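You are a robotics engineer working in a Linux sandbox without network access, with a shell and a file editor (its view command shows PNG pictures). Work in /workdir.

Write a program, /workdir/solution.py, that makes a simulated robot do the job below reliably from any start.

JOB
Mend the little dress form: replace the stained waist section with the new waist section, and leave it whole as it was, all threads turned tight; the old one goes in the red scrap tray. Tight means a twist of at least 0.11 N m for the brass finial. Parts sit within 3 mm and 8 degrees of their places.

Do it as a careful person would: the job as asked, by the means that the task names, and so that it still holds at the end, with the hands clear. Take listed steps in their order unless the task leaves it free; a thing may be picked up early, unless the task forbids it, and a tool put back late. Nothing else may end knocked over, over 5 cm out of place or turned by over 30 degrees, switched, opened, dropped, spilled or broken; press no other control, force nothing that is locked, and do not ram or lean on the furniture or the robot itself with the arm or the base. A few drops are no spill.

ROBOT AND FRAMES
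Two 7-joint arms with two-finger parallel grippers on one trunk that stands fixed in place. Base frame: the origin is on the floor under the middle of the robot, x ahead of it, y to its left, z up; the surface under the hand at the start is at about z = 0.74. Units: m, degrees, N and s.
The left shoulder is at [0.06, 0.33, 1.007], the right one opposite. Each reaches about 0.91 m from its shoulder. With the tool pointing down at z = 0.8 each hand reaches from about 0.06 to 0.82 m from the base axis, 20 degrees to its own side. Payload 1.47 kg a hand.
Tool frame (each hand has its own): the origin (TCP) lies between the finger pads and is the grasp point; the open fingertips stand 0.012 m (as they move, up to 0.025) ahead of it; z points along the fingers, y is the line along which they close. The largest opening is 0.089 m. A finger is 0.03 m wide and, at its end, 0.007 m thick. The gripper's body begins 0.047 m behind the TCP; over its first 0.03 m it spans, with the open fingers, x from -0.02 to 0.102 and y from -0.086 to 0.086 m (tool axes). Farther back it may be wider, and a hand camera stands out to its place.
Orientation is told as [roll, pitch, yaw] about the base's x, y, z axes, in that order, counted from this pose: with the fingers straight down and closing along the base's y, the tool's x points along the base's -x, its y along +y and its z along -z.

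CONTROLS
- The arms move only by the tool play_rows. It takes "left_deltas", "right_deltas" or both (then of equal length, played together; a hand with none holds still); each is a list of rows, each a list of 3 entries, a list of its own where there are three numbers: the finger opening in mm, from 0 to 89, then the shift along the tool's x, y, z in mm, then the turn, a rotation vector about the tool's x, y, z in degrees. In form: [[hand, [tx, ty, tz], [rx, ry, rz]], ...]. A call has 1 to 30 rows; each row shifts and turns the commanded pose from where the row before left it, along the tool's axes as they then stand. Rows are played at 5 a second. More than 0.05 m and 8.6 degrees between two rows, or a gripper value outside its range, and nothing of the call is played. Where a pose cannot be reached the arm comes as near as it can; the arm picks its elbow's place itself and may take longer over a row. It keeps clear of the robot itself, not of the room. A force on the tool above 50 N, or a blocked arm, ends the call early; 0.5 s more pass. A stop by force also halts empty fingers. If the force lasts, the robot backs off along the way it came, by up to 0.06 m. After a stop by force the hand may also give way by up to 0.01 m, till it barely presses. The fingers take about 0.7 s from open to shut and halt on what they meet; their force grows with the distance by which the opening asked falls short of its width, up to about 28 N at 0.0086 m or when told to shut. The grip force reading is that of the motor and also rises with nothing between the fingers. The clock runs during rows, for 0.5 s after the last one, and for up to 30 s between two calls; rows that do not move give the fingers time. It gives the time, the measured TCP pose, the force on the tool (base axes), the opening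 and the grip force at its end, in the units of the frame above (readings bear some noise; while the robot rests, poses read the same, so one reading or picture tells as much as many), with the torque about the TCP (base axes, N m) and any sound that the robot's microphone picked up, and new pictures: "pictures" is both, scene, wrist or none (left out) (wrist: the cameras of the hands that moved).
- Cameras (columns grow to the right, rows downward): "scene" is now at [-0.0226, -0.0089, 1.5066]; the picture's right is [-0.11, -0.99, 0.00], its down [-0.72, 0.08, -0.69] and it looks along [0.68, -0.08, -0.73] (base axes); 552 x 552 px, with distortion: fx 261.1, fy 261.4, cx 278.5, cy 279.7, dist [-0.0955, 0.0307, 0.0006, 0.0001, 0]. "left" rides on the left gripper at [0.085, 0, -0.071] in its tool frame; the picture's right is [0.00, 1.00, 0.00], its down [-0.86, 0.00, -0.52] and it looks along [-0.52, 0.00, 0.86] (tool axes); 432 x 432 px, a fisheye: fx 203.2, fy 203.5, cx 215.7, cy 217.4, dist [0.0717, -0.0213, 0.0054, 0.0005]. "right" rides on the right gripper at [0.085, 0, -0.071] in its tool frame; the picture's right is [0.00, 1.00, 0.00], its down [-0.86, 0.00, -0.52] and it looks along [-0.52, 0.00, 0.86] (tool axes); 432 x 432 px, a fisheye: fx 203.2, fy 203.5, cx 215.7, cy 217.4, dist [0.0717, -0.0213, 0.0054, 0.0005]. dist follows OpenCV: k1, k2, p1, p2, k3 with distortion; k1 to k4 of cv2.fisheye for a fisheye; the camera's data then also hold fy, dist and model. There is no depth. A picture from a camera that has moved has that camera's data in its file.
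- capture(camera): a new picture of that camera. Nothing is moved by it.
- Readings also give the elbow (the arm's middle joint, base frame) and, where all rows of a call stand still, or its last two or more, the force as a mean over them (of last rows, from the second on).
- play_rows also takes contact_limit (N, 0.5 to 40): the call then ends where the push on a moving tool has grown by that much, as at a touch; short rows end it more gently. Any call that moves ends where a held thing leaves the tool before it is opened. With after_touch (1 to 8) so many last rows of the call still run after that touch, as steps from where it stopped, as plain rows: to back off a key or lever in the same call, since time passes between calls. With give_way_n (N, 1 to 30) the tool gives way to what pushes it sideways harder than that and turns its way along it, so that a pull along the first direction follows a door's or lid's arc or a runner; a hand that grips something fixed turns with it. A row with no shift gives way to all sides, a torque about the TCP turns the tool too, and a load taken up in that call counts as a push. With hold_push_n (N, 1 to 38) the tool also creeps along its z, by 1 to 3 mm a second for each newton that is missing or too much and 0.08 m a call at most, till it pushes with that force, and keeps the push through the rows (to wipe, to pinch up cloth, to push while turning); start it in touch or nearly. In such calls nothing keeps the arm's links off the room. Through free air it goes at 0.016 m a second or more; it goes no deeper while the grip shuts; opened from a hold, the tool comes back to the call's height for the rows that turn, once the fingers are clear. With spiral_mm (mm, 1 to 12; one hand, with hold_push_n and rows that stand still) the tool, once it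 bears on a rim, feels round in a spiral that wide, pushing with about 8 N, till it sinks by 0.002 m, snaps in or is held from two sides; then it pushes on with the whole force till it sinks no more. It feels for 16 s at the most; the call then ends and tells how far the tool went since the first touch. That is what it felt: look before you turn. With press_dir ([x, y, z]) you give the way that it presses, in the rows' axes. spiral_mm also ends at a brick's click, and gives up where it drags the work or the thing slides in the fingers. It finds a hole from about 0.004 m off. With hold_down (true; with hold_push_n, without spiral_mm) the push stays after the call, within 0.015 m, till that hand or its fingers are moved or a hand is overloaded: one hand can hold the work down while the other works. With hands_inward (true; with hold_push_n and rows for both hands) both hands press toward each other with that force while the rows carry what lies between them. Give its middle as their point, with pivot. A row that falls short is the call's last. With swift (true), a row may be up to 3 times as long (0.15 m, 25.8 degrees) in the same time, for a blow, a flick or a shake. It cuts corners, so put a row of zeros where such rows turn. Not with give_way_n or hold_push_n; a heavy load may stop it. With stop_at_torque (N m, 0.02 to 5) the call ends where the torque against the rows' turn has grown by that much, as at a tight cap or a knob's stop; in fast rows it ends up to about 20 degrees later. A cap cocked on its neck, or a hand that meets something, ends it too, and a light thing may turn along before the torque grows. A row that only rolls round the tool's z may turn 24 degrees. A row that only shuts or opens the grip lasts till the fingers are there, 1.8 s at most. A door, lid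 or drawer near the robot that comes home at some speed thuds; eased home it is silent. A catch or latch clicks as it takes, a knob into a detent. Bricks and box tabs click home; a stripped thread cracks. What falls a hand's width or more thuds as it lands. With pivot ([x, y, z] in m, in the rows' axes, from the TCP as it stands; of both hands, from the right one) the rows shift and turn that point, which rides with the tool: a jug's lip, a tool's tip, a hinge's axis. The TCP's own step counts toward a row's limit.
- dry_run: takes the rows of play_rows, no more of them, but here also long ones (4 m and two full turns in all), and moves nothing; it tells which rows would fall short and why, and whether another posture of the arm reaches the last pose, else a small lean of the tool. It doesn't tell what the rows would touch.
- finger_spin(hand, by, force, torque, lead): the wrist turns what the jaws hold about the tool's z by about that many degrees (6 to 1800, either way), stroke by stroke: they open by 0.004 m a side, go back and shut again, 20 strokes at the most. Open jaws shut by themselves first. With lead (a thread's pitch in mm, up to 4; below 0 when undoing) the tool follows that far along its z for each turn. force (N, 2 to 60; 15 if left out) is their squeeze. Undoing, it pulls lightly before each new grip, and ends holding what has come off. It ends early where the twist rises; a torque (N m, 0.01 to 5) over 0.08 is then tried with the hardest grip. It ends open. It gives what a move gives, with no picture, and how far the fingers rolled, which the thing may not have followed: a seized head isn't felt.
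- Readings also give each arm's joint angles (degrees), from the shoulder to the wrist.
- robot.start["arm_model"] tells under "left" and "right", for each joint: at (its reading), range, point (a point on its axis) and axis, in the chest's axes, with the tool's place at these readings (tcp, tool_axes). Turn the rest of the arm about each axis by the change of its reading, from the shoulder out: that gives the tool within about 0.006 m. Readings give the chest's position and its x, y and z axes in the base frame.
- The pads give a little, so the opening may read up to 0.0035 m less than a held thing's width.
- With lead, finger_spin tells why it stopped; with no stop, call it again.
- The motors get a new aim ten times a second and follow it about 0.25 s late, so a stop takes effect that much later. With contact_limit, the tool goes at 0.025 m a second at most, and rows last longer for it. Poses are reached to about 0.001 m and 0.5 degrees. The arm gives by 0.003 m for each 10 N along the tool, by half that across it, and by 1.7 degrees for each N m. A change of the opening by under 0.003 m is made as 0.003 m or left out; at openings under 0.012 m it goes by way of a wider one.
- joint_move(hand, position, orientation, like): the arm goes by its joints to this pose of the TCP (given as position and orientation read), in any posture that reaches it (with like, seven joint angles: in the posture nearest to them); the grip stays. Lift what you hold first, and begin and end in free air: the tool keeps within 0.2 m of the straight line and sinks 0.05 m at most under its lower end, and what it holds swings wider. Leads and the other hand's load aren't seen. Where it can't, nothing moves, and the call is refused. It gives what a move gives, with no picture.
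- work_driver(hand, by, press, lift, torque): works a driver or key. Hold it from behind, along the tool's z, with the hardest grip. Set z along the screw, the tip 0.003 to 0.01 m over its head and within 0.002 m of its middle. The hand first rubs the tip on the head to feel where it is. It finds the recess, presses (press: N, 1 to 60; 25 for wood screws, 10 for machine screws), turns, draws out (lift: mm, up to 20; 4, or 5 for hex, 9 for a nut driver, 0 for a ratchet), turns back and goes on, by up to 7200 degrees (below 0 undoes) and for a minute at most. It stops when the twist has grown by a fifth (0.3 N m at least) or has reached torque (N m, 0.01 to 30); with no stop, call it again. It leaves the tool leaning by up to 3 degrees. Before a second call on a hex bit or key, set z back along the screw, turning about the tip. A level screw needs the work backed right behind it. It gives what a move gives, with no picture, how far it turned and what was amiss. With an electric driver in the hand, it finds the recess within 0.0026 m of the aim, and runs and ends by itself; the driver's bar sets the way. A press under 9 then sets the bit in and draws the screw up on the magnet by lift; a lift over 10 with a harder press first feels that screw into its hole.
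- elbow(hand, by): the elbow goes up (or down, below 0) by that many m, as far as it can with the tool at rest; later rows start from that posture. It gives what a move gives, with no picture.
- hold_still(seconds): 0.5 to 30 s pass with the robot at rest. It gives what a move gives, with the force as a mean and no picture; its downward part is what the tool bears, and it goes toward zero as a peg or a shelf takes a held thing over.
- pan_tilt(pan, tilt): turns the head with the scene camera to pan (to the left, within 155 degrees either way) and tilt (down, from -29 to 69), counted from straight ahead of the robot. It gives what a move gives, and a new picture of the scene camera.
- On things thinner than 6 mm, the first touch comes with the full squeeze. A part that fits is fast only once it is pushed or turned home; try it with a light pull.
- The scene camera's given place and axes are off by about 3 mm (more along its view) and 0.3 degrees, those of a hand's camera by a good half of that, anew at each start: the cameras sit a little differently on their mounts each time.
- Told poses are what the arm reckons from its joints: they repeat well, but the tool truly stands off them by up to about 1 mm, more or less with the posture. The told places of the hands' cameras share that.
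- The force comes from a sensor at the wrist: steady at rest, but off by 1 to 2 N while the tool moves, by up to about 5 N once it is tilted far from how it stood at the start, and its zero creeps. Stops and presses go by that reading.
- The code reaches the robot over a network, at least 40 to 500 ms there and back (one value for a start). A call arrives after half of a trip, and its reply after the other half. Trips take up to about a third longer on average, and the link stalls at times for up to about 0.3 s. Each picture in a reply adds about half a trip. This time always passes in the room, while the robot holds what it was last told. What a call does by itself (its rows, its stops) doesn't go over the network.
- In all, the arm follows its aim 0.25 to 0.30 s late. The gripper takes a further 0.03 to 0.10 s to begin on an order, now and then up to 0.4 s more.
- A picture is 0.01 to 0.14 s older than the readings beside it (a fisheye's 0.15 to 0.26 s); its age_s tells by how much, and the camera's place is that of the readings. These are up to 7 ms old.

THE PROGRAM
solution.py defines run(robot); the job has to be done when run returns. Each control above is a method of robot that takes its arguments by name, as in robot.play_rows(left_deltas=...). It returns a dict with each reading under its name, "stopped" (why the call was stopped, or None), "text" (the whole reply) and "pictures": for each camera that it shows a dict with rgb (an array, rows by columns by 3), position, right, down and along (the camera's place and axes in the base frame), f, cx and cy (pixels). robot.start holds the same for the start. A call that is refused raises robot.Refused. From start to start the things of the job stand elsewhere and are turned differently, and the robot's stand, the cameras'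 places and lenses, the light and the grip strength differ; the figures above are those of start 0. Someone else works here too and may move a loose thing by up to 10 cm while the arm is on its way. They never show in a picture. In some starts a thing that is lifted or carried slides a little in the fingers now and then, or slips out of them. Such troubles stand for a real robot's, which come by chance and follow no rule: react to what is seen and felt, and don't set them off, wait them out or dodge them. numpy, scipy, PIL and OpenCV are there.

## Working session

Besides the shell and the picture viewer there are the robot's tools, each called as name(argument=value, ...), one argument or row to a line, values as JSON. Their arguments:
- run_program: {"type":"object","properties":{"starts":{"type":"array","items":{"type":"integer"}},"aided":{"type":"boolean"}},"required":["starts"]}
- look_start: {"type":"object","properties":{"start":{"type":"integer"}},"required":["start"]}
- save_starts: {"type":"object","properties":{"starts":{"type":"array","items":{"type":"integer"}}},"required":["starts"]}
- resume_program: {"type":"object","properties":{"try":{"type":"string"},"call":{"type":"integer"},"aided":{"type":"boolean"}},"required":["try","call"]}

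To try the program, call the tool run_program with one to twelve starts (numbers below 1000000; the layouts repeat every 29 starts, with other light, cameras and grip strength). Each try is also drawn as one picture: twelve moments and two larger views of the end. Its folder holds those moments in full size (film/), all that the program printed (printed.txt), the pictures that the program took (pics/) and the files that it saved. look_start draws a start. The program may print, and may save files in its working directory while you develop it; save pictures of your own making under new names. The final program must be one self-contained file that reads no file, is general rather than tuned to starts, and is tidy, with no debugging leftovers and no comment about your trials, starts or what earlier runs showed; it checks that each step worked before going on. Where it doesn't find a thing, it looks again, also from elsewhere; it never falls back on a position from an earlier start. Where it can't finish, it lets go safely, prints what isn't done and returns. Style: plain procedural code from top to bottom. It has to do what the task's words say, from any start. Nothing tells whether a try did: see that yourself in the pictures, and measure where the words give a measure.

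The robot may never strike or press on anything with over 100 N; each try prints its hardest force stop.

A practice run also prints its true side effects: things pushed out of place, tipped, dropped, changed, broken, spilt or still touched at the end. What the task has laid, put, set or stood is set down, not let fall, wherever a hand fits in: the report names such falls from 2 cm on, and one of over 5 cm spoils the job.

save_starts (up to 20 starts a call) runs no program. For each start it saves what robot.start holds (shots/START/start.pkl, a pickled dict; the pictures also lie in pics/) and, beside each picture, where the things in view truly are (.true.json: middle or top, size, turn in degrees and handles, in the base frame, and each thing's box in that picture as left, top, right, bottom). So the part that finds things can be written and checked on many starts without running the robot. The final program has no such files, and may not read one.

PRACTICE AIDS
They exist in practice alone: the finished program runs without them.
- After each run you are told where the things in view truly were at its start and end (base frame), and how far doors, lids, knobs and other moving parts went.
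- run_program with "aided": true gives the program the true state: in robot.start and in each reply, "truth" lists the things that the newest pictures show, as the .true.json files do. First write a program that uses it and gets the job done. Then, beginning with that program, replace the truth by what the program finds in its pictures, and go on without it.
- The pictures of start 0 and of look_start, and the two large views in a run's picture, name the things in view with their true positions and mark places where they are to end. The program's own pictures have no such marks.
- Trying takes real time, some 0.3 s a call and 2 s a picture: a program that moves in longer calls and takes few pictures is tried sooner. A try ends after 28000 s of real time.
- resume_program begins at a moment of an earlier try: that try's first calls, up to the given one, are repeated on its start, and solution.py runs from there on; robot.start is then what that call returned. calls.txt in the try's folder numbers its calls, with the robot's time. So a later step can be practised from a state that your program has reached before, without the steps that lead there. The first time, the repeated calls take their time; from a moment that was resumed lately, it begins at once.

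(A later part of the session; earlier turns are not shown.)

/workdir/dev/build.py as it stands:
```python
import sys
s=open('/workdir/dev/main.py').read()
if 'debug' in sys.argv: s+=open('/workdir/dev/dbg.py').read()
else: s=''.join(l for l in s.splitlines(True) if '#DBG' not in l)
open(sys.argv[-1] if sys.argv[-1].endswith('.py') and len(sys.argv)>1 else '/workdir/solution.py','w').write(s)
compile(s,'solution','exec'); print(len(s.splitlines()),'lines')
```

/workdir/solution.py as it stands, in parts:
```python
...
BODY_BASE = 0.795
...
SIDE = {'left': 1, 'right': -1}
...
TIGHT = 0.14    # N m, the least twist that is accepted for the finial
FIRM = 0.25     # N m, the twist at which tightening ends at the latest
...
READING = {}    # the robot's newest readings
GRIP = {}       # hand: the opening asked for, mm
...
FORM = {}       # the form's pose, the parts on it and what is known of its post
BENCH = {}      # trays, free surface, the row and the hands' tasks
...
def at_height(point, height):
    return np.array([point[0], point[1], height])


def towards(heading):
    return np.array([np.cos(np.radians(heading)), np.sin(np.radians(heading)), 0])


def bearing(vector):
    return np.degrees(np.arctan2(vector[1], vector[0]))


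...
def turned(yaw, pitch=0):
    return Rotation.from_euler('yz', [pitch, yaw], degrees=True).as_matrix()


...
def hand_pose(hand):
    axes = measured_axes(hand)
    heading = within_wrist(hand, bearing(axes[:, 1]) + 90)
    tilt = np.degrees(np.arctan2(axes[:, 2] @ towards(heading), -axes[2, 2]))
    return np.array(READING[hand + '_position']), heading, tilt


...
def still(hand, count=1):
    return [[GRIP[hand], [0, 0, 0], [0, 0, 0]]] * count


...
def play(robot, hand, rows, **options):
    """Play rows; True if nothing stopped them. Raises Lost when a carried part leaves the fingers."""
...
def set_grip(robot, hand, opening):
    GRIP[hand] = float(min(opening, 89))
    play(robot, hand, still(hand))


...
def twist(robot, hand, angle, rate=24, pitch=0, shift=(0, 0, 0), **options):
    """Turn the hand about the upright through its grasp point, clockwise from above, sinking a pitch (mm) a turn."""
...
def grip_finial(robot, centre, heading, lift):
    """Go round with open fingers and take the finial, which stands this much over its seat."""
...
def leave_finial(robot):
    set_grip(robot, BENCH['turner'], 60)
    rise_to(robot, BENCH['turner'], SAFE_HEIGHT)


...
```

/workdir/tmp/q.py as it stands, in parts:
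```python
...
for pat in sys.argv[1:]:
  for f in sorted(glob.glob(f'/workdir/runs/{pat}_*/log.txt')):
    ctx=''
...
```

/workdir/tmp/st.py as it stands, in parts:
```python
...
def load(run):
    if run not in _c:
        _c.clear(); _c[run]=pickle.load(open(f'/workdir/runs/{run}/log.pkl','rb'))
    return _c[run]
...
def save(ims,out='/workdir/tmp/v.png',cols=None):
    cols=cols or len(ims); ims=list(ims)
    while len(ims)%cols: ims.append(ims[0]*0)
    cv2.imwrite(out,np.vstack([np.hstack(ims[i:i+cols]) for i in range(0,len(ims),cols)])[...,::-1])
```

run_program(
  starts=[3013,3014,3015,3016,3017,3018,3019,3020,3021,3022,3023,3027],
)

```text
start 3013: the program ran to its end; ended at 1083 s after 504 calls; force stops 0; side effects: none; picture: runs/067_start3013/film.png
truly, at the start (base frame, m): dress form foot middle [0.604, 0.017, 0.86], turned -97.0 degrees; seat section middle [0.607, 0.017, 0.806], turned -97.0 degrees; hip section middle [0.607, 0.017, 0.828], turned -97.0 degrees; new waist section middle [0.578, 0.176, 0.755], turned -91.0 degrees; rib section middle [0.602, 0.017, 0.872], turned -97.0 degrees; bust section middle [0.6, 0.018, 0.894], turned -97.0 degrees; chest section middle [0.601, 0.017, 0.916], turned -97.0 degrees; shoulder section middle [0.605, 0.017, 0.938], turned -97.0 degrees; neck block middle [0.604, 0.017, 0.959], turned -97.0 degrees; brass finial middle [0.604, 0.017, 0.986], turned -97.0 degrees; stained waist section middle [0.605, 0.017, 0.85], turned -97.0 degrees; red scrap tray top [0.488, -0.147, 0.744], turned -85.0 degrees; green spares tray middle [0.578, 0.176, 0.746], turned -91.0 degrees
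truly, at the end (base frame, m): dress form foot middle [0.604, 0.017, 0.86], turned -98.0 degrees; seat section middle [0.607, 0.016, 0.806], turned -98.0 degrees; hip section middle [0.607, 0.016, 0.828], turned -98.0 degrees; new waist section middle [0.605, 0.017, 0.85], turned -98.0 degrees; rib section middle [0.602, 0.017, 0.872], turned -97.0 degrees; bust section middle [0.6, 0.017, 0.894], turned -97.0 degrees; chest section middle [0.601, 0.017, 0.916], turned -97.0 degrees; shoulder section middle [0.605, 0.017, 0.938], turned -97.0 degrees; neck block middle [0.605, 0.017, 0.959], turned -98.0 degrees; brass finial middle [0.604, 0.017, 0.986], turned -92.0 degrees; stained waist section middle [0.487, -0.15, 0.755], turned -140.0 degrees; red scrap tray top [0.489, -0.146, 0.744], turned -85.0 degrees
The dress form is mended; its finial bore a twist of 0.29 N m.

start 3014: the program ran to its end; ended at 217 s after 123 calls; force stops 0; side effects: none; picture: runs/067_start3014/film.png
truly, at the start (base frame, m): dress form foot middle [0.61, 0.105, 0.86], turned -78.0 degrees; seat section middle [0.612, 0.106, 0.806], turned -78.0 degrees; hip section middle [0.612, 0.105, 0.828], turned -78.0 degrees; new waist section middle [0.614, 0.302, 0.755], turned -94.0 degrees; rib section middle [0.607, 0.104, 0.872], turned -78.0 degrees; bust section middle [0.605, 0.104, 0.894], turned -78.0 degrees; chest section middle [0.606, 0.104, 0.916], turned -78.0 degrees; shoulder section middle [0.611, 0.105, 0.938], turned -78.0 degrees; neck block middle [0.61, 0.105, 0.959], turned -78.0 degrees; brass finial middle [0.61, 0.105, 0.986], turned -78.0 degrees; stained waist section middle [0.61, 0.105, 0.85], turned -78.0 degrees;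 red scrap tray top [0.619, -0.064, 0.744], turned -90.0 degrees
truly, at the end (base frame, m): dress form foot middle [0.61, 0.105, 0.86], turned -78.0 degrees; seat section middle [0.612, 0.105, 0.806], turned -78.0 degrees; hip section middle [0.612, 0.105, 0.828], turned -78.0 degrees; new waist section middle [0.614, 0.302, 0.755], turned -94.0 degrees; rib section middle [0.607, 0.104, 0.872], turned -78.0 degrees; bust section middle [0.605, 0.104, 0.894], turned -78.0 degrees; chest section middle [0.606, 0.104, 0.916], turned -78.0 degrees; shoulder section middle [0.61, 0.105, 0.938], turned -78.0 degrees; neck block middle [0.61, 0.105, 0.959], turned -78.0 degrees; brass finial middle [0.556, 0.141, 0.758], turned -72.0 degrees; stained waist section middle [0.61, 0.105, 0.85], turned -78.0 degrees; red scrap tray top [0.619, -0.064, 0.744], turned -90.0 degrees
Not finished: the finial lies where no hand can take it. On the post: old waist, rib, bust, chest, shoulder, neck.

start 3015: the program ran to its end; ended at 799 s after 519 calls; force stops 0; side effects: none; picture: runs/067_start3015/film.png
truly, at the start (base frame, m): dress form foot middle [0.576, 0.02, 0.86], turned -98.0 degrees; seat section middle [0.578, 0.02, 0.806], turned -98.0 degrees; hip section middle [0.578, 0.02, 0.828], turned -98.0 degrees; new waist section middle [0.602, 0.198, 0.755], turned -101.0 degrees; rib section middle [0.573, 0.021, 0.872], turned -98.0 degrees; bust section middle [0.571, 0.021, 0.894], turned -98.0 degrees; chest section middle [0.572, 0.021, 0.916], turned -98.0 degrees; shoulder section middle [0.576, 0.02, 0.938], turned -98.0 degrees; neck block middle [0.576, 0.02, 0.959], turned -98.0 degrees; brass finial middle [0.576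, 0.02, 0.986], turned -98.0 degrees; stained waist section middle [0.576, 0.02, 0.85], turned -98.0 degrees; red scrap tray top [0.541, -0.151, 0.744], turned -87.0 degrees
truly, at the end (base frame, m): dress form foot middle [0.576, 0.016, 0.86], turned -106.0 degrees; seat section middle [0.578, 0.015, 0.806], turned -106.0 degrees; hip section middle [0.578, 0.015, 0.828], turned -106.0 degrees; new waist section middle [0.576, 0.016, 0.85], turned -106.0 degrees; rib section middle [0.573, 0.016, 0.872], turned -105.0 degrees; bust section middle [0.571, 0.017, 0.894], turned -106.0 degrees; chest section middle [0.572, 0.017, 0.916], turned -106.0 degrees; shoulder section middle [0.576, 0.016, 0.938], turned -106.0 degrees; neck block middle [0.576, 0.016, 0.959], turned -106.0 degrees; brass finial middle [0.576, 0.016, 0.986], turned -99.0 degrees; stained waist section middle [0.54, -0.152, 0.755], turned -94.0 degrees; red scrap tray top [0.541, -0.151, 0.744], turned -87.0 degrees
The dress form is mended; its finial bore a twist of 0.29 N m.

start 3016: the program ran to its end; ended at 830 s after 503 calls; force stops 0; side effects: none; picture: runs/067_start3016/film.png
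truly, at the start (base frame, m): dress form foot middle [0.585, 0.008, 0.86], turned -95.0 degrees; seat section middle [0.588, 0.007, 0.806], turned -95.0 degrees; hip section middle [0.588, 0.007, 0.828], turned -95.0 degrees; new waist section middle [0.553, 0.171, 0.755], turned -96.0 degrees; rib section middle [0.583, 0.008, 0.872], turned -95.0 degrees; bust section middle [0.581, 0.008, 0.894], turned -95.0 degrees; chest section middle [0.582, 0.008, 0.916], turned -95.0 degrees; shoulder section middle [0.586, 0.008, 0.938], turned -95.0 degrees; neck block middle [0.586, 0.008, 0.959], turned -95.0 degrees; brass finial middle [0.585, 0.008, 0.986], turned -95.0 degrees; stained waist section middle [0.586, 0.008, 0.85], turned -95.0 degrees; red scrap tray top [0.483, -0.154, 0.744], turned -91.0 degrees; green spares tray middle [0.553, 0.171, 0.746], turned -96.0 degrees; red scrap tray middle [0.483, -0.154, 0.752], turned -91.0 degrees
truly, at the end (base frame, m): dress form foot middle [0.585, 0.008, 0.86], turned -94.0 degrees; seat section middle [0.587, 0.008, 0.806], turned -94.0 degrees; hip section middle [0.587, 0.008, 0.828], turned -94.0 degrees; new waist section middle [0.585, 0.008, 0.85], turned -95.0 degrees; rib section middle [0.583, 0.008, 0.872], turned -94.0 degrees; bust section middle [0.581, 0.008, 0.894], turned -95.0 degrees; chest section middle [0.582, 0.008, 0.916], turned -94.0 degrees; shoulder section middle [0.586, 0.007, 0.938], turned -94.0 degrees; neck block middle [0.586, 0.008, 0.959], turned -91.0 degrees; brass finial middle [0.585, 0.008, 0.986], turned -90.0 degrees; stained waist section middle [0.478, -0.154, 0.755], turned -95.0 degrees; red scrap tray top [0.483, -0.154, 0.744], turned -91.0 degrees
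The dress form is mended; its finial bore a twist of 0.36 N m.

start 3017: the program ran to its end; ended at 965 s after 501 calls; force stops 0; side effects: none; picture: runs/067_start3017/film.png
truly, at the start (base frame, m): dress form foot middle [0.559, 0.029, 0.86], turned -111.0 degrees; seat section middle [0.562, 0.028, 0.806], turned -111.0 degrees; hip section middle [0.562, 0.028, 0.828], turned -111.0 degrees; new waist section middle [0.575, 0.193, 0.755], turned -89.0 degrees; rib section middle [0.557, 0.03, 0.872], turned -111.0 degrees; bust section middle [0.555, 0.031, 0.894], turned -111.0 degrees; chest section middle [0.556, 0.03, 0.916], turned -111.0 degrees; shoulder section middle [0.56, 0.029, 0.938], turned -111.0 degrees; neck block middle [0.559, 0.029, 0.959], turned -111.0 degrees; brass finial middle [0.559, 0.029, 0.986], turned -111.0 degrees; stained waist section middle [0.56, 0.029, 0.85], turned -111.0 degrees; red scrap tray top [0.482, -0.175, 0.744], turned -105.0 degrees
truly, at the end (base frame, m): dress form foot middle [0.561, 0.029, 0.86], turned -112.0 degrees; seat section middle [0.563, 0.028, 0.806], turned -112.0 degrees; hip section middle [0.563, 0.028, 0.828], turned -112.0 degrees; new waist section middle [0.561, 0.029, 0.85], turned -111.0 degrees; rib section middle [0.558, 0.03, 0.872], turned -111.0 degrees; bust section middle [0.556, 0.03, 0.894], turned -111.0 degrees; chest section middle [0.557, 0.03, 0.916], turned -111.0 degrees; shoulder section middle [0.561, 0.028, 0.938], turned -112.0 degrees; neck block middle [0.561, 0.029, 0.959], turned -111.0 degrees; brass finial middle [0.561, 0.029, 0.986], turned -100.0 degrees; stained waist section middle [0.479, -0.175, 0.755], turned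 -109.0 degrees; red scrap tray top [0.482, -0.175, 0.744], turned -105.0 degrees
The dress form is mended; its finial bore a twist of 0.27 N m.

start 3018: the program ran to its end; ended at 968 s after 581 calls; force stops 0; side effects: none; picture: runs/067_start3018/film.png
truly, at the start (base frame, m): dress form foot middle [0.471, -0.019, 0.86], turned -79.0 degrees; seat section middle [0.473, -0.019, 0.806], turned -79.0 degrees; hip section middle [0.473, -0.019, 0.828], turned -79.0 degrees; new waist section middle [0.562, 0.165, 0.755], turned -91.0 degrees; rib section middle [0.468, -0.02, 0.872], turned -79.0 degrees; bust section middle [0.466, -0.02, 0.894], turned -79.0 degrees; chest section middle [0.467, -0.02, 0.916], turned -79.0 degrees; shoulder section middle [0.471, -0.019, 0.938], turned -79.0 degrees; neck block middle [0.471, -0.019, 0.959], turned -79.0 degrees; brass finial middle [0.471, -0.019, 0.986], turned -79.0 degrees; stained waist section middle [0.471, -0.019, 0.85], turned -79.0 degrees; red scrap tray top [0.523, -0.198, 0.744], turned -104.0 degrees; red scrap tray middle [0.523, -0.198, 0.752], turned -104.0 degrees
truly, at the end (base frame, m): dress form foot middle [0.471, -0.018, 0.86], turned -79.0 degrees; seat section middle [0.473, -0.018, 0.806], turned -79.0 degrees; hip section middle [0.473, -0.018, 0.828], turned -79.0 degrees; new waist section middle [0.471, -0.018, 0.85], turned -79.0 degrees; rib section middle [0.468, -0.019, 0.872], turned -79.0 degrees; bust section middle [0.466, -0.019, 0.894], turned -77.0 degrees; chest section middle [0.467, -0.019, 0.916], turned -78.0 degrees; shoulder section middle [0.472, -0.018, 0.938], turned -79.0 degrees; neck block middle [0.471, -0.018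, 0.959], turned -78.0 degrees; brass finial middle [0.471, -0.018, 0.986], turned -76.0 degrees; stained waist section middle [0.527, -0.197, 0.755], turned -30.0 degrees; red scrap tray top [0.523, -0.199, 0.744], turned -104.0 degrees
The dress form is mended; its finial bore a twist of 0.34 N m.

start 3019: the program ran to its end; ended at 894 s after 499 calls; force stops 0; side effects: none; picture: runs/067_start3019/film.png
truly, at the start (base frame, m): dress form foot middle [0.5, 0.088, 0.86], turned -73.0 degrees; seat section middle [0.502, 0.089, 0.806], turned -73.0 degrees; hip section middle [0.502, 0.089, 0.828], turned -73.0 degrees; new waist section middle [0.623, 0.264, 0.755], turned -86.0 degrees; rib section middle [0.497, 0.087, 0.872], turned -73.0 degrees; bust section middle [0.495, 0.087, 0.894], turned -73.0 degrees; chest section middle [0.497, 0.087, 0.916], turned -73.0 degrees; shoulder section middle [0.501, 0.088, 0.938], turned -73.0 degrees; neck block middle [0.5, 0.088, 0.959], turned -73.0 degrees; brass finial middle [0.5, 0.088, 0.986], turned -73.0 degrees; stained waist section middle [0.5, 0.088, 0.85], turned -73.0 degrees; red scrap tray top [0.524, -0.093, 0.744], turned -106.0 degrees; red scrap tray middle [0.524, -0.093, 0.752], turned -106.0 degrees
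truly, at the end (base frame, m): dress form foot middle [0.5, 0.087, 0.86], turned -72.0 degrees; seat section middle [0.502, 0.088, 0.806], turned -72.0 degrees; hip section middle [0.502, 0.088, 0.828], turned -72.0 degrees; new waist section middle [0.5, 0.088, 0.85], turned -72.0 degrees; rib section middle [0.497, 0.087, 0.872], turned -73.0 degrees; bust section middle [0.495, 0.086, 0.894], turned -73.0 degrees; chest section middle [0.496, 0.086, 0.916], turned -72.0 degrees; shoulder section middle [0.5, 0.088, 0.938], turned -73.0 degrees; neck block middle [0.499, 0.088, 0.959], turned -66.0 degrees; brass finial middle [0.5, 0.087, 0.986], turned -67.0 degrees; stained waist section middle [0.525, -0.094, 0.755], turned -15.0 degrees; red scrap tray top [0.524, -0.093, 0.744], turned -106.0 degrees
The dress form is mended; its finial bore a twist of 0.29 N m.

start 3020: the program ran to its end; ended at 911 s after 527 calls; force stops 0; side effects: none; picture: runs/067_start3020/film.png
truly, at the start (base frame, m): dress form foot middle [0.618, 0.129, 0.86], turned -100.0 degrees; seat section middle [0.62, 0.128, 0.806], turned -100.0 degrees; hip section middle [0.62, 0.128, 0.828], turned -100.0 degrees; new waist section middle [0.567, 0.309, 0.755], turned -89.0 degrees; rib section middle [0.615, 0.129, 0.872], turned -100.0 degrees; bust section middle [0.613, 0.129, 0.894], turned -100.0 degrees; chest section middle [0.614, 0.129, 0.916], turned -100.0 degrees; shoulder section middle [0.618, 0.128, 0.938], turned -100.0 degrees; neck block middle [0.618, 0.129, 0.959], turned -100.0 degrees; brass finial middle [0.618, 0.129, 0.986], turned -100.0 degrees; stained waist section middle [0.618, 0.129, 0.85], turned -100.0 degrees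; red scrap tray top [0.56, -0.048, 0.744], turned -79.0 degrees; green spares tray middle [0.567, 0.309, 0.746], turned -89.0 degrees
truly, at the end (base frame, m): dress form foot middle [0.618, 0.129, 0.86], turned -99.0 degrees; seat section middle [0.621, 0.128, 0.806], turned -99.0 degrees; hip section middle [0.621, 0.128, 0.828], turned -99.0 degrees; new waist section middle [0.618, 0.129, 0.85], turned -99.0 degrees; rib section middle [0.615, 0.129, 0.872], turned -98.0 degrees; bust section middle [0.613, 0.129, 0.894], turned -99.0 degrees; chest section middle [0.614, 0.129, 0.916], turned -99.0 degrees; shoulder section middle [0.618, 0.129, 0.938], turned -98.0 degrees; neck block middle [0.618, 0.129, 0.959], turned -92.0 degrees; brass finial middle [0.618, 0.129, 0.986], turned -94.0 degrees; stained waist section middle [0.554, -0.044, 0.755], turned -124.0 degrees; red scrap tray top [0.56, -0.048, 0.744], turned -79.0 degrees
The dress form is mended; its finial bore a twist of 0.29 N m.

start 3021: the program ran to its end; ended at 891 s after 548 calls; force stops 0; side effects: none; picture: runs/067_start3021/film.png
truly, at the start (base frame, m): dress form foot middle [0.519, 0.14, 0.86], turned -101.0 degrees; seat section middle [0.522, 0.139, 0.806], turned -101.0 degrees; hip section middle [0.522, 0.139, 0.828], turned -101.0 degrees; new waist section middle [0.582, 0.3, 0.755], turned -91.0 degrees; rib section middle [0.517, 0.14, 0.872], turned -101.0 degrees; bust section middle [0.515, 0.141, 0.894], turned -101.0 degrees; chest section middle [0.516, 0.14, 0.916], turned -101.0 degrees; shoulder section middle [0.52, 0.14, 0.938], turned -101.0 degrees; neck block middle [0.52, 0.14, 0.959], turned -101.0 degrees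; brass finial middle [0.519, 0.14, 0.986], turned -101.0 degrees; stained waist section middle [0.52, 0.14, 0.85], turned -101.0 degrees; red scrap tray top [0.618, -0.043, 0.744], turned -76.0 degrees
truly, at the end (base frame, m): dress form foot middle [0.519, 0.139, 0.86], turned -101.0 degrees; seat section middle [0.522, 0.139, 0.806], turned -102.0 degrees; hip section middle [0.522, 0.139, 0.828], turned -102.0 degrees; new waist section middle [0.52, 0.139, 0.85], turned -101.0 degrees; rib section middle [0.517, 0.14, 0.872], turned -100.0 degrees; bust section middle [0.515, 0.14, 0.894], turned -101.0 degrees; chest section middle [0.516, 0.14, 0.916], turned -101.0 degrees; shoulder section middle [0.52, 0.139, 0.938], turned -101.0 degrees; neck block middle [0.52, 0.14, 0.959], turned -100.0 degrees; brass finial middle [0.519, 0.139, 0.986], turned -90.0 degrees; stained waist section middle [0.609, -0.041, 0.755], turned -124.0 degrees; red scrap tray top [0.619, -0.043, 0.744], turned -76.0 degrees
The dress form is mended; its finial bore a twist of 0.25 N m.

start 3022: the program ran to its end; ended at 931 s after 498 calls; force stops 0; side effects: none; picture: runs/067_start3022/film.png
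truly, at the start (base frame, m): dress form foot middle [0.634, 0.175, 0.86], turned -132.0 degrees; seat section middle [0.635, 0.173, 0.806], turned -132.0 degrees; hip section middle [0.635, 0.173, 0.828], turned -132.0 degrees; new waist section middle [0.545, 0.349, 0.755], turned -87.0 degrees; rib section middle [0.631, 0.177, 0.872], turned -132.0 degrees; bust section middle [0.63, 0.178, 0.894], turned -132.0 degrees; chest section middle [0.631, 0.177, 0.916], turned -132.0 degrees; shoulder section middle [0.634, 0.174, 0.938], turned -132.0 degrees; neck block middle [0.634, 0.175, 0.959], turned -132.0 degrees; brass finial middle [0.634, 0.175, 0.986], turned -132.0 degrees; stained waist section middle [0.634, 0.175, 0.85], turned -132.0 degrees; red scrap tray top [0.572, -0.007, 0.744], turned -86.0 degrees
truly, at the end (base frame, m): dress form foot middle [0.633, 0.174, 0.86], turned -134.0 degrees; seat section middle [0.635, 0.172, 0.806], turned -134.0 degrees; hip section middle [0.635, 0.172, 0.828], turned -134.0 degrees; new waist section middle [0.633, 0.174, 0.85], turned -134.0 degrees; rib section middle [0.631, 0.175, 0.872], turned -135.0 degrees; bust section middle [0.63, 0.177, 0.894], turned -136.0 degrees; chest section middle [0.63, 0.176, 0.916], turned -135.0 degrees; shoulder section middle [0.633, 0.173, 0.938], turned -135.0 degrees; neck block middle [0.633, 0.173, 0.959], turned -129.0 degrees; brass finial middle [0.633, 0.174, 0.986], turned -124.0 degrees; stained waist section middle [0.568, -0.006, 0.755], turned -124.0 degrees; red scrap tray top [0.572, -0.006, 0.744], turned -86.0 degrees
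The dress form is mended; its finial bore a twist of 0.27 N m.

start 3023: the program ran to its end; ended at 828 s after 483 calls; force stops 0; side effects: none; picture: runs/067_start3023/film.png
truly, at the start (base frame, m): dress form foot middle [0.664, 0.09, 0.86], turned -104.0 degrees; seat section middle [0.666, 0.089, 0.806], turned -105.0 degrees; hip section middle [0.666, 0.089, 0.828], turned -105.0 degrees; new waist section middle [0.53, 0.262, 0.755], turned -84.0 degrees; rib section middle [0.661, 0.091, 0.872], turned -105.0 degrees; bust section middle [0.659, 0.091, 0.894], turned -105.0 degrees; chest section middle [0.66, 0.091, 0.916], turned -105.0 degrees; shoulder section middle [0.664, 0.09, 0.938], turned -105.0 degrees; neck block middle [0.664, 0.09, 0.959], turned -105.0 degrees; brass finial middle [0.664, 0.09, 0.986], turned -104.0 degrees; stained waist section middle [0.664, 0.09, 0.85], turned -105.0 degrees; red scrap tray top [0.572, -0.099, 0.744], turned -75.0 degrees; red scrap tray middle [0.572, -0.099, 0.752], turned -75.0 degrees
truly, at the end (base frame, m): dress form foot middle [0.663, 0.09, 0.86], turned -105.0 degrees; seat section middle [0.665, 0.09, 0.806], turned -106.0 degrees; hip section middle [0.665, 0.09, 0.828], turned -106.0 degrees; new waist section middle [0.663, 0.09, 0.85], turned -105.0 degrees; rib section middle [0.66, 0.091, 0.872], turned -104.0 degrees; bust section middle [0.658, 0.091, 0.894], turned -105.0 degrees; chest section middle [0.66, 0.091, 0.916], turned -104.0 degrees; shoulder section middle [0.663, 0.09, 0.938], turned -105.0 degrees; neck block middle [0.663, 0.09, 0.959], turned -108.0 degrees; brass finial middle [0.663, 0.09, 0.986], turned -95.0 degrees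; stained waist section middle [0.563, -0.098, 0.755], turned -124.0 degrees; red scrap tray top [0.572, -0.098, 0.744], turned -75.0 degrees
The dress form is mended; its finial bore a twist of 0.30 N m.

start 3027: the program ran to its end; ended at 1273 s after 774 calls; force stops 0; side effects: none; picture: runs/067_start3027/film.png
truly, at the start (base frame, m): dress form foot middle [0.665, -0.023, 0.86], turned -74.0 degrees; seat section middle [0.668, -0.022, 0.806], turned -74.0 degrees; hip section middle [0.667, -0.022, 0.828], turned -74.0 degrees; new waist section middle [0.58, 0.143, 0.755], turned -86.0 degrees; rib section middle [0.663, -0.024, 0.872], turned -74.0 degrees; bust section middle [0.661, -0.024, 0.894], turned -74.0 degrees; chest section middle [0.662, -0.024, 0.916], turned -74.0 degrees; shoulder section middle [0.666, -0.023, 0.938], turned -74.0 degrees; neck block middle [0.665, -0.023, 0.959], turned -74.0 degrees; brass finial middle [0.665, -0.023, 0.986], turned -74.0 degrees; stained waist section middle [0.666, -0.023, 0.85], turned -74.0 degrees; red scrap tray top [0.486, -0.202, 0.744], turned -109.0 degrees; red scrap tray middle [0.486, -0.202, 0.752], turned -109.0 degrees
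truly, at the end (base frame, m): dress form foot middle [0.667, -0.025, 0.86], turned -85.0 degrees; seat section middle [0.669, -0.024, 0.806], turned -85.0 degrees; hip section middle [0.669, -0.024, 0.828], turned -85.0 degrees; new waist section middle [0.667, -0.025, 0.85], turned -85.0 degrees; rib section middle [0.664, -0.025, 0.872], turned -85.0 degrees; bust section middle [0.662, -0.025, 0.894], turned -85.0 degrees; chest section middle [0.663, -0.025, 0.916], turned -84.0 degrees; shoulder section middle [0.668, -0.025, 0.938], turned -85.0 degrees; neck block middle [0.667, -0.025, 0.959], turned -84.0 degrees; brass finial middle [0.667, -0.025, 0.986], turned -35.0 degrees; stained waist section middle [0.489, -0.203, 0.755], turned -45.0 degrees; red scrap tray top [0.486, -0.203, 0.744], turned -109.0 degrees
The dress form is mended; its finial bore a twist of 0.29 N m.
```

```bash
cd /workdir && cat > tmp/seq.py <<'E'
import sys, glob, json, numpy as np
for d in sorted(sum((glob.glob('runs/'+a+'_start*') for a in sys.argv[1:]),[])):
    fs=sorted(glob.glob(d+'/pics/*.json'))[3:]
    out=[]
    for f in fs:
        v=json.load(open(f)); p=v['position']; a=v['along']
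        out.append((int(f.split('/')[-1][:3]),p,a))
    high=[n for n,p,a in out if abs(p[2]-1.16)<0.006]
    print(d,len(fs),'pictures; overviews at',high)
E
python3 tmp/seq.py 064 067
```

```text
runs/064_start3001 84 pictures; overviews at [137, 161, 185, 208, 546]
runs/064_start3002 80 pictures; overviews at [323, 661]
runs/064_start3003 82 pictures; overviews at [193, 215, 542]
runs/064_start3004 84 pictures; overviews at [138, 183, 228, 250, 539]
runs/064_start3005 85 pictures; overviews at [179, 200, 221, 536]
runs/064_start3006 85 pictures; overviews at [191, 256, 570]
runs/064_start3007 88 pictures; overviews at [115, 185, 190, 201, 213, 236, 573]
runs/064_start3008 84 pictures; overviews at [547]
runs/064_start3009 91 pictures; overviews at [166, 186, 209, 232, 588]
runs/064_start3010 84 pictures; overviews at [164, 207, 551]
runs/064_start3011 87 pictures; overviews at [135, 559, 564]
runs/064_start3012 83 pictures; overviews at [121, 166, 252, 537]
runs/067_start3013 85 pictures; overviews at [144, 233, 558]
runs/067_start3014 14 pictures; overviews at [113, 132, 135, 141]
runs/067_start3015 85 pictures; overviews at [164, 567]
runs/067_start3016 86 pictures; overviews at [208, 231, 252, 552]
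runs/067_start3017 85 pictures; overviews at [115, 207, 250, 552]
runs/067_start3018 103 pictures; overviews at [221, 239, 406, 433, 632]
runs/067_start3019 85 pictures; overviews at [180, 545, 550]
runs/067_start3020 89 pictures; overviews at [171, 194, 390, 579]
runs/067_start3021 99 pictures; overviews at [134, 155, 200, 399, 406, 429, 435, 598]
runs/067_start3022 84 pictures; overviews at [149, 173, 194, 550]
runs/067_start3023 81 pictures; overviews at [134, 154, 178, 240, 532]
runs/067_start3027 104 pictures; overviews at [383, 831]
```

```bash
cd /workdir && ls runs/067_start3014/pics | grep png | tr '\n' ' '; tail -32 runs/067_start3014/calls.txt | awk '{printf "%s:%s%s ", $1,$2,($4=="play_rows"?"":"*")}'; python3 - <<'E'
from PIL import Image, ImageDraw
import glob
fs=sorted(glob.glob('runs/067_start3014/pics/*_left.png')+glob.glob('runs/067_start3014/pics/*_right.png'))[-8:]
M=Image.new('RGB',(432*4,432*2))
for i,f in enumerate(fs):
    t=Image.open(f).convert('RGB'); ImageDraw.Draw(t).text((4,4),f.split('/')[-1],fill=(255,255,0)); M.paste(t,(432*(i%4),432*(i//4)))
M.save('tmp/v.png')
E
```

```text
000_left.png 000_right.png 000_scene.png 006_left.png 009_left.png 014_left.png 020_left.png 024_left.png 026_left.png 029_left.png 113_left.png 117_left.png 128_left.png 132_left.png 135_left.png 141_right.png 147_left.png 92:164.5 93:165.7 94:167.1 95:168.5 96:168.8* 97:170.4 98:172.0 99:173.4 100:173.7* 101:175.2 102:176.2 103:176.7* 104:180.7 105:181.7 106:182.3* 107:184.4 108:185.4 109:186.0* 110:189.3 111:189.7* 112:192.2 113:193.2 114:194.4* 115:197.0 116:197.4* 117:203.8 118:204.8 119:207.1 120:209.3 121:209.6* 122:215.2 123:216.4 
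```

View /workdir/tmp/v.png

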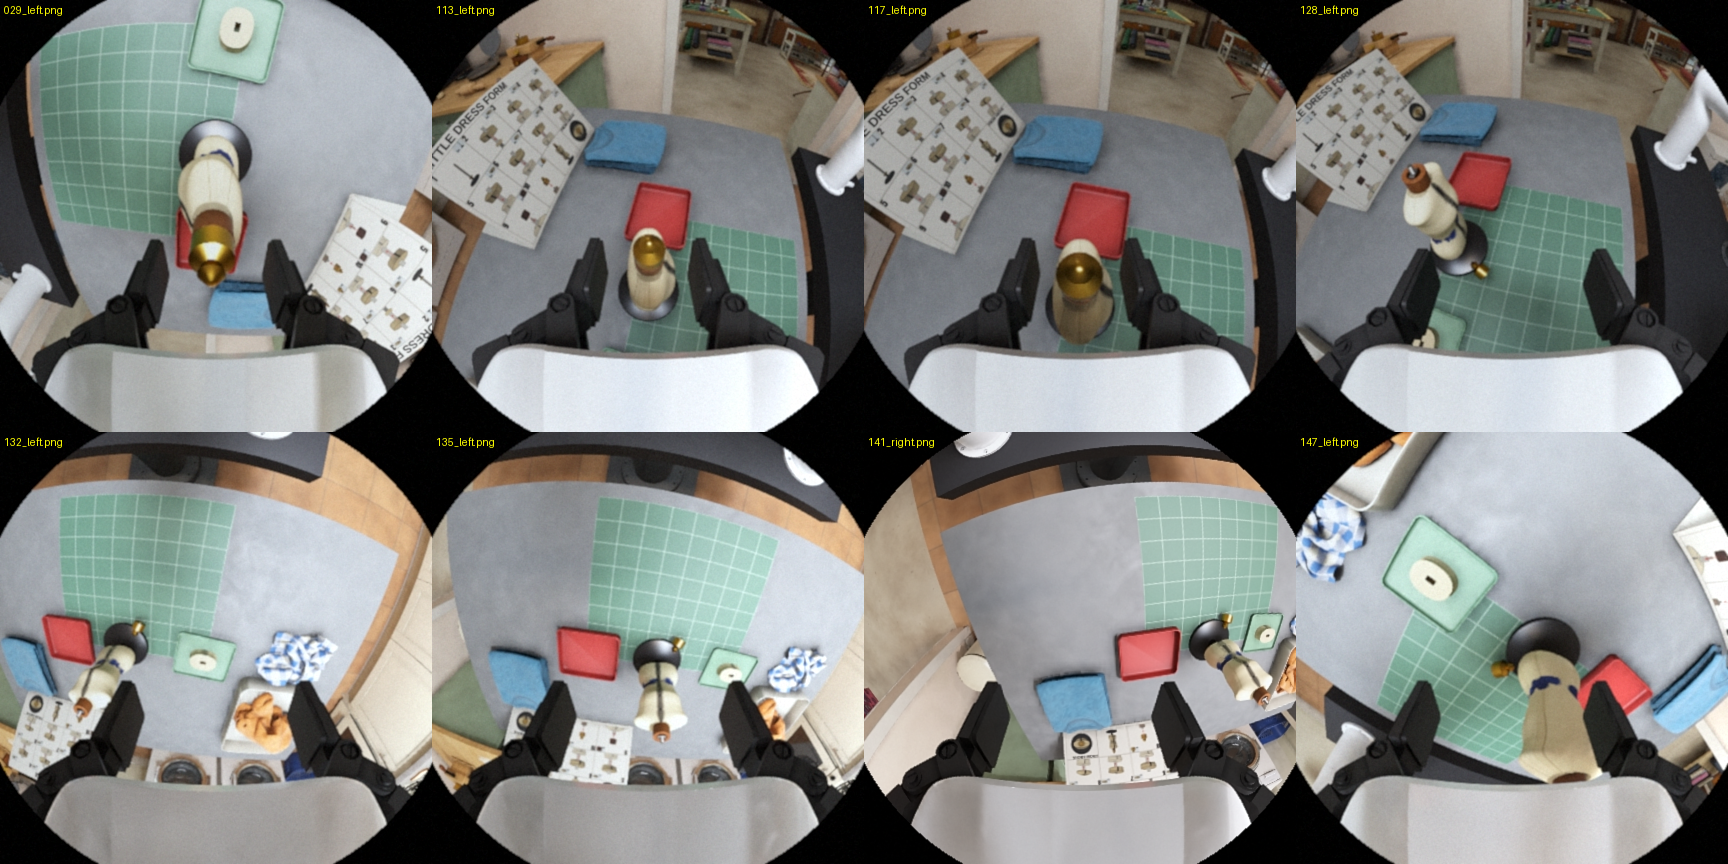

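```bash
cd /workdir && grep -H "tighten" runs/063_*/log.txt runs/058_*/log.txt | sed 's#runs/##; s#/log.txt##' | cut -c1-175; echo; grep "screw \|tighten\|form " runs/063_start2059/log.txt | tail -18 | cut -c1-150; echo; tail -75 runs/067_start3027/calls.txt | awk '{printf "%s:%s%s ", $1,$2,($4=="play_rows"?"":"*")}'; cat dev/ed.py; cat tmp/st.py
```

```text
063_start2041:1068 tighten [-0.01  0.11  0.15  0.21  0.26] r[ 0.6669 -0.0243  1.0016] 44/20 F[-0.2, -0.6, 4.5] M[0.24, -0.15, 0.23] g27.4
063_start2043:791 tighten [0.01 0.12 0.13 0.17 0.21 0.3 ] l[0.4984 0.1537 0.9979] -11/1 F[0.9, 0.1, 4.7] M[0.07, 0.08, 0.32] g27.4
063_start2045:1052 tighten [0.06 0.15 0.19 0.23] l[0.7203 0.1719 1.0014] 9/20 F[-3.0, 0.4, 5.5] M[-0.04, -0.1, 0.2] g27.2
063_start2051:784 tighten [0.   0.08 0.11 0.16 0.07 0.11 0.18 0.24] l[0.5128 0.0774 0.9967] -30/0 F[0.8, -1.0, 4.4] M[0.18, 0.01, 0.24] g27.5
063_start2054:814 tighten [0.03 0.12 0.14 0.21 0.21 0.27] l[0.6005 0.1164 0.9977] -11/1 F[0.0, 0.6, 4.9] M[-0.01, 0.01, 0.26] g27.6
063_start2058:782 tighten [0.03 0.12 0.13 0.04 0.09 0.18 0.22 0.28] l[0.5745 0.0209 0.9962] -32/0 F[0.3, 0.3, 4.1] M[-0.14, 0.05, 0.26] g27.6
063_start2059:847 tighten [-0.03  0.1   0.11  0.16  0.22  0.27] l[0.5871 0.0034 0.9975] -21/0 F[-0.4, 0.6, 4.7] M[-0.06, 0.07, 0.21] g27.2
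063_start2066:817 tighten [0.01 0.08 0.1  0.13 0.07 0.1  0.18 0.23 0.29] l[0.6637 0.0902 0.9971] -29/1 F[0.0, 1.1, 5.5] M[-0.24, 0.13, 0.29] g26.7
063_start2069:756 tighten [0.   0.13 0.16 0.11 0.06 0.06 0.2  0.22] l[0.5862 0.1313 0.9968] -22/1 F[1.7, -0.8, 4.5] M[-0.04, 0.19, 0.22] g27.2
063_start2070:1163 tighten [-0.02  0.19  0.28] r[ 0.6638 -0.0193  1.0016] 55/20 F[-2.0, 0.3, 4.2] M[0.2, 0.0, 0.3] g27.2
063_start2075:928 tighten [-0.02  0.1   0.05  0.11  0.18  0.21  0.27] l[0.6376 0.109  0.9976] -16/0 F[-2.9, 0.0, 5.8] M[0.13, -0.14, 0.32] g27.3
063_start62:877 tighten [-0.01  0.04  0.1   0.11  0.14  0.08  0.23  0.35] l[0.6179 0.1292 0.9972] -22/0 F[0.0, -0.4, 4.8] M[0.09, 0.01, 0.34] g27.2
058_start55:786 tighten [-0.02 -0.05  0.11  0.14  0.16  0.22  0.29] l[0.6039 0.0172 0.9968] -26/0 F[-1.0, 1.4, 5.3] M[-0.01, -0.02, 0.29] g27.1
058_start58:907 tighten [0.03 0.1  0.14 0.16 0.24 0.25] l[0.5863 0.0074 0.9977] -21/0 F[-0.4, -0.2, 4.3] M[0.02, 0.01, 0.25] g27.5
058_start59:825 tighten [0.02 0.13 0.17 0.22 0.23] l[0.5586 0.0292 0.9975] -14/0 F[0.6, -2.0, 3.8] M[0.08, 0.01, 0.24] g27.5
058_start60:843 tighten [-0.01  0.1   0.09  0.02  0.11  0.12  0.2   0.24  0.29] r[ 0.4708 -0.0196  0.9968] 30/0 F[1.7, 0.6, 3.4] M[0.04, 0.05, 0.29] g26.8
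058_start61:762 tighten [0.05 0.12 0.19 0.24 0.25] l[0.5003 0.0905 0.9979] -13/0 F[1.1, 0.1, 4.8] M[0.12, 0.19, 0.25] g27.6
058_start63:822 tighten [0.   0.11 0.08 0.14 0.17 0.23 0.27] l[0.5182 0.1406 0.9968] -18/1 F[0.4, 0.7, 5.1] M[0.12, 0.06, 0.26] g27.3
058_start64:860 tighten [-0.01  0.09  0.08  0.02  0.02  0.14  0.19  0.26] l[0.6323 0.1755 0.9957] -17/1 F[0.2, -0.6, 5.4] M[0.04, 0.0, 0.26] g26.8
058_start65:927 tighten [0.03 0.14 0.13 0.19 0.24 0.35] l[0.6634 0.0902 0.9972] -11/1 F[0.3, -1.2, 4.6] M[0.03, -0.03, 0.35] g27.3
058_start67:828 tighten [0.01 0.1  0.12 0.17 0.1  0.15 0.09 0.03 0.1  0.24] l[0.653  0.1754 0.9956] -28/0 F[-0.5, 0.3, 4.9] M[-0.01, 0.1, 0.24] g27.5
058_start68:829 tighten [-0.01  0.   -0.01  0.11  0.16  0.19  0.25] l[0.5839 0.1365 0.9965] -16/0 F[2.0, 0.7, 3.4] M[-0.04, -0.07, 0.26] g27.2
058_start71:839 tighten [-0.05  0.07  0.14  0.15  0.21  0.28] l[0.4992 0.154  0.9974] -12/0 F[-0.1, -1.2, 5.6] M[0.0, 0.02, 0.3] g27.4

630 form [0.585  0.0084 0.795 ] -93.1 q0.75 
648 form [0.5848 0.0086 0.795 ] -92.8 q0.82 
665 form [0.5851 0.0083 0.795 ] -93.5 q0.59 
683 form [0.5843 0.0075 0.795 ] -93.6 q0.74 
695 form [0.5849 0.0086 0.795 ] -93.0 q0.60 
705 form [0.5853 0.0074 0.795 ] -92.6 q0.58 
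724 screw 5.1 True l[0.5856 0.007  1.0016] -151/0 F[1.0, -0.7, 0.9] M[0.05, 0.13, -0.02] g27.5 
735 screw 4.5 True l[0.586  0.007  1.0009] -152/0 F[-0.6, -1.1, 0.5] M[-0.01, -0.03, -0.06] g27.5 
744 screw 3.8 True l[0.5864 0.0073 0.9999] -152/-0 F[-3.2, 0.4, 0.5] M[0.01, 0.03, -0.02] g28.0 
754 screw 3.1 True l[0.5859 0.007  0.9999] -151/-0 F[-1.0, -0.5, 0.6] M[-0.01, -0.06, -0.06] g27.5 
766 screw 2.5 True l[0.5865 0.0068 0.9987] -151/-0 F[0.1, 2.6, 0.5] M[-0.13, -0.08, -0.02] g27.5 
782 screw 1.8 True l[0.5867 0.0074 0.9984] -152/0 F[-1.0, 1.6, 0.2] M[-0.02, -0.04, -0.07] g28.0 
798 screw 1.1 True l[0.5874 0.0069 0.9976] -151/-0 F[1.9, 1.1, 0.3] M[0.03, -0.05, -0.03] g27.5 
811 screw 0.5 True l[0.5867 0.0071 0.9972] -152/-0 F[2.4, -0.2, 0.5] M[-0.05, 0.02, -0.05] g27.5 
823 screw -0.2 True l[0.5863 0.0064 0.9974] -151/0 F[1.7, -1.3, 0.4] M[-0.14, -0.1, 0.01] g28.0 
832 screw -0.2 False l[0.5863 0.0059 0.9987] 86/0 F[0.5, -2.0, 0.3] M[0.01, -0.02, -0.09] g27.5 
847 tighten [-0.03  0.1   0.11  0.16  0.22  0.27] l[0.5871 0.0034 0.9975] -21/0 F[-0.4, 0.6, 4.7] M[-0.06, 0.07, 0.21] g27.2
852 form [0.5853 0.0048 0.795 ] -97.3 q0.56 

700:1166.2 701:1167.1 702:1168.1 703:1171.5 704:1172.5 705:1175.9 706:1176.7 707:1177.5 708:1178.3 709:1179.4 710:1182.8 711:1183.8 712:1187.3 713:1188.1 714:1188.9 715:1189.7 716:1190.9 717:1194.3 718:1195.5 719:1198.9 720:1199.9 721:1203.3 722:1204.3 723:1207.8 724:1208.6 725:1209.4 726:1210.2 727:1211.2 728:1214.6 729:1215.6 730:1219.0 731:1219.9 732:1220.7 733:1221.5 734:1222.7 735:1226.0 736:1227.0 737:1229.4 738:1230.4 739:1231.2 740:1232.0 741:1232.8 742:1233.6 743:1234.5 744:1235.8 745:1238.0 746:1239.0 747:1240.0 748:1241.0 749:1242.0 750:1243.0 751:1244.7 752:1245.9 753:1246.0* 754:1247.0 755:1247.8 756:1248.0* 757:1248.8 758:1249.6 759:1252.7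 760:1253.5 761:1254.3 762:1256.6 763:1257.4 764:1261.2 765:1262.0 766:1263.1 767:1264.3 768:1264.4* 769:1267.6 770:1268.5 771:1269.6 772:1269.7* 773:1272.1 774:1273.1 p='/workdir/dev/main.py'; s=open(p).read()
def rep(a,b,n=1):
    global s
    assert s.count(a)==n,(s.count(a),a)
    s=s.replace(a,b)
def between(a,b,new):
    global s
    assert s.count(a)==1,(s.count(a),a)
    i=s.index(a); j=s.index(b,i); s=s[:i]+new+s[j:]
def done():
    open(p,'w').write(s)
    import os; os.system('cd /workdir; python3 dev/build.py debug dev/sol.py && python3 dev/build.py debug')
"""offline state restore"""
import sys,pickle,numpy as np,cv2
sys.path.insert(0,'/workdir/dev')
import sol as S
S.say=lambda *a,**k: print(' '.join(str(x) for x in a).replace('np.float64','').replace('array',''))
_c={}
def load(run):
    if run not in _c:
        _c.clear(); _c[run]=pickle.load(open(f'/workdir/runs/{run}/log.pkl','rb'))
    return _c[run]
def restore(run,t,pic=False):
    D=load(run); L=[e for e in D['log'] if (e['pics'] or not pic)]
    e=min(L,key=lambda e:abs(e['now']['t']-t))
    for d,v in((S.READING,e['now']),(S.LENS,e['lens']),(S.HELD,e['held']),(S.PLACE,e['place']),(S.FORM,e['form']),(S.BENCH,D['bench']),(S._TRUTH,e['truth'])):
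        d.clear(); d.update(v)
    S.GRIP.update(left=89.,right=89.)
    if pic: return e,S.view_of(e['pics'][e['hand']],e['hand'])
    return e
def draw(im,view,shape,pose,col,z=1):
    line=S.outline(view,shape['rings']@pose[1].T+pose[0],100)[0]
    for p in line: cv2.circle(im,(int((p[0]+.5)*z),int((p[1]+.5)*z)),1,col,-1)
def big(e,z=2): return cv2.resize(e['pics'][e['hand']]['rgb'],None,fx=z,fy=z,interpolation=cv2.INTER_CUBIC)
def save(ims,out='/workdir/tmp/v.png',cols=None):
    cols=cols or len(ims); ims=list(ims)
    while len(ims)%cols: ims.append(ims[0]*0)
    cv2.imwrite(out,np.vstack([np.hstack(ims[i:i+cols]) for i in range(0,len(ims),cols)])[...,::-1])
```

```bash
cd /workdir && cat > tmp/probe2.py <<'E'

def _truth(robot, hand):
    play(robot, hand, still(hand, 1), pictures='wrist')
    tr = READING['truth']
    return {t['name']: t for t in (tr['things'] if isinstance(tr, dict) else tr)}
def _show(robot, hand, *a):
    T = _truth(robot, hand); f = T.get('dress form foot') or T.get('shoulder section')
    print(*a, 'head %.0f' % hand_pose(hand)[1], 'F', READING[hand + '_ft_force'], 'z %.4f' % hand_pose(hand)[0][2], f['centre'][:2], f['yaw'], T['brass finial']['yaw'])
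    return T
def run(robot):
    READING.update(robot.start); GRIP.update(left=13.0, right=13.0)
    hand = min(SIDE, key=lambda h: READING[h + '_position'][2])
    lean = 20 if hand_pose(hand)[2] > 10 else 0
    T = _show(robot, hand, 'start')
    centre = at_height(hand_pose(hand)[0] + 0.0115 * np.sin(np.radians(lean)) * towards(hand_pose(hand)[1]), 0.969)
    c0 = np.array(T['brass finial']['centre']); print(centre - c0); centre = c0
    FORM.update(pose=(at_height(centre, BODY_BASE), turned(-90)))
    BENCH.update(turner=hand, lean=lean, middle=bearing(centre - [0.06, 0.33 * SIDE[hand], 0]))
    heading, twists = BENCH['middle'] + 40, []
    set_grip(robot, hand, 42)
    twist(robot, hand, hand_pose(hand)[1] - heading)
    play(robot, hand, still(hand, 2))
    idle_force, idle_twist = np.array(READING[hand + '_ft_force']), READING[hand + '_moment'][2]
    grip_finial(robot, centre, heading, 0)
    for angle in [0] + [6] * 13:
        strain = at_height(READING[hand + '_ft_force'] - idle_force, 0)
        twist(robot, hand, angle, rate=3, shift=0.0003 * strain, hold_push_n=PUSH)
        twists.append(READING[hand + '_moment'][2] - idle_twist)
        _show(robot, hand, '%.2f' % twists[-1])
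        if twists[-1] > FIRM or sum(value > TIGHT for value in twists) == 3:
            break
    for angle in [-3] * 9:
        twist(robot, hand, angle, rate=3, hold_push_n=PUSH)
        _show(robot, hand, 'undo %.2f' % (READING[hand + '_moment'][2] - idle_twist))
    leave_finial(robot)
PUSH = 10
E
cat tmp/final_064.py tmp/probe2.py > solution.py
```

```text
(no output)
```

resume_program(
  try="067_start3027",
  call=735,
  aided=true,
)

```text
start 3027: the program ran to its end; ended at 1266 s after 41 calls; force stops 0; side effects: none; picture: runs/068_start3027/film.png
truly, at the start (base frame, m): dress form foot middle [0.665, -0.023, 0.86], turned -74.0 degrees; seat section middle [0.668, -0.022, 0.806], turned -74.0 degrees; hip section middle [0.667, -0.022, 0.828], turned -74.0 degrees; new waist section middle [0.58, 0.143, 0.755], turned -86.0 degrees; rib section middle [0.663, -0.024, 0.872], turned -74.0 degrees; bust section middle [0.661, -0.024, 0.894], turned -74.0 degrees; chest section middle [0.662, -0.024, 0.916], turned -74.0 degrees; shoulder section middle [0.666, -0.023, 0.938], turned -74.0 degrees; neck block middle [0.665, -0.023, 0.959], turned -74.0 degrees; brass finial middle [0.665, -0.023, 0.986], turned -74.0 degrees; stained waist section middle [0.666, -0.023, 0.85], turned -74.0 degrees; red scrap tray top [0.486, -0.202, 0.744], turned -109.0 degrees; red scrap tray middle [0.486, -0.202, 0.752], turned -109.0 degrees
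truly, at the end (base frame, m): dress form foot middle [0.667, -0.024, 0.86], turned -84.0 degrees; seat section middle [0.669, -0.024, 0.806], turned -85.0 degrees; hip section middle [0.669, -0.024, 0.828], turned -85.0 degrees; new waist section middle [0.668, -0.024, 0.85], turned -84.0 degrees; rib section middle [0.665, -0.024, 0.872], turned -84.0 degrees; bust section middle [0.662, -0.025, 0.894], turned -85.0 degrees; chest section middle [0.664, -0.024, 0.916], turned -84.0 degrees; shoulder section middle [0.668, -0.024, 0.938], turned -84.0 degrees; neck block middle [0.667, -0.024, 0.959], turned -83.0 degrees; brass finial middle [0.667, -0.024, 0.986], turned -10.0 degrees; stained waist section middle [0.489, -0.203, 0.755], turned -45.0 degrees; red scrap tray top [0.486, -0.203, 0.744], turned -109.0 degrees; green spares tray middle [0.579, 0.143, 0.746], turned -86.0 degrees; red scrap tray middle [0.486, -0.203, 0.752], turned -109.0 degrees; leaflet middle [0.93, -0.28, 0.873], turned -90.0 degrees
start head -2 F [1.1, -2.7, -1.3] z 1.0010 [0.667, -0.024] -84.0 -16.0
[ 0.00292987  0.00033737 -0.017     ]
-0.05 head 67 F [-1.2, 0.3, 10.4] z 1.0012 [0.667, -0.024] -84.0 -16.0
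-0.03 head 61 F [0.1, 0.1, 8.4] z 0.9998 [0.667, -0.024] -84.0 -16.0
0.08 head 55 F [-0.9, 0.0, 9.0] z 0.9995 [0.667, -0.024] -84.0 -19.0
0.18 head 49 F [0.5, -0.3, 9.6] z 0.9994 [0.667, -0.024] -84.0 -25.0
0.17 head 43 F [0.1, -0.3, 9.7] z 0.9994 [0.667, -0.024] -84.0 -30.0
0.18 head 37 F [2.5, 0.7, 9.6] z 0.9993 [0.667, -0.024] -84.0 -35.0
undo -0.27 head 39 F [-0.7, 0.1, 10.1] z 0.9992 [0.667, -0.024] -84.0 -33.0
undo -0.23 head 43 F [1.8, 1.3, 9.4] z 0.9992 [0.667, -0.024] -84.0 -30.0
undo -0.22 head 45 F [-0.4, 0.5, 9.8] z 0.9991 [0.667, -0.024] -84.0 -28.0
undo -0.20 head 48 F [2.0, 1.4, 9.4] z 0.9991 [0.667, -0.024] -84.0 -25.0
undo -0.17 head 52 F [-0.6, 0.1, 10.0] z 0.9991 [0.667, -0.024] -84.0 -22.0
undo -0.15 head 55 F [2.0, 1.7, 9.7] z 0.9990 [0.667, -0.024] -84.0 -19.0
undo -0.14 head 58 F [-0.8, -0.4, 10.1] z 0.9990 [0.667, -0.024] -84.0 -16.0
undo -0.12 head 60 F [-0.5, -0.1, 9.9] z 0.9990 [0.667, -0.024] -84.0 -13.0
undo -0.10 head 64 F [-0.7, -0.2, 10.0] z 0.9990 [0.667, -0.024] -84.0 -10.0
```

```bash
cd /workdir && cp tmp/final_064.py solution.py && echo restored
```

```text
restored
```

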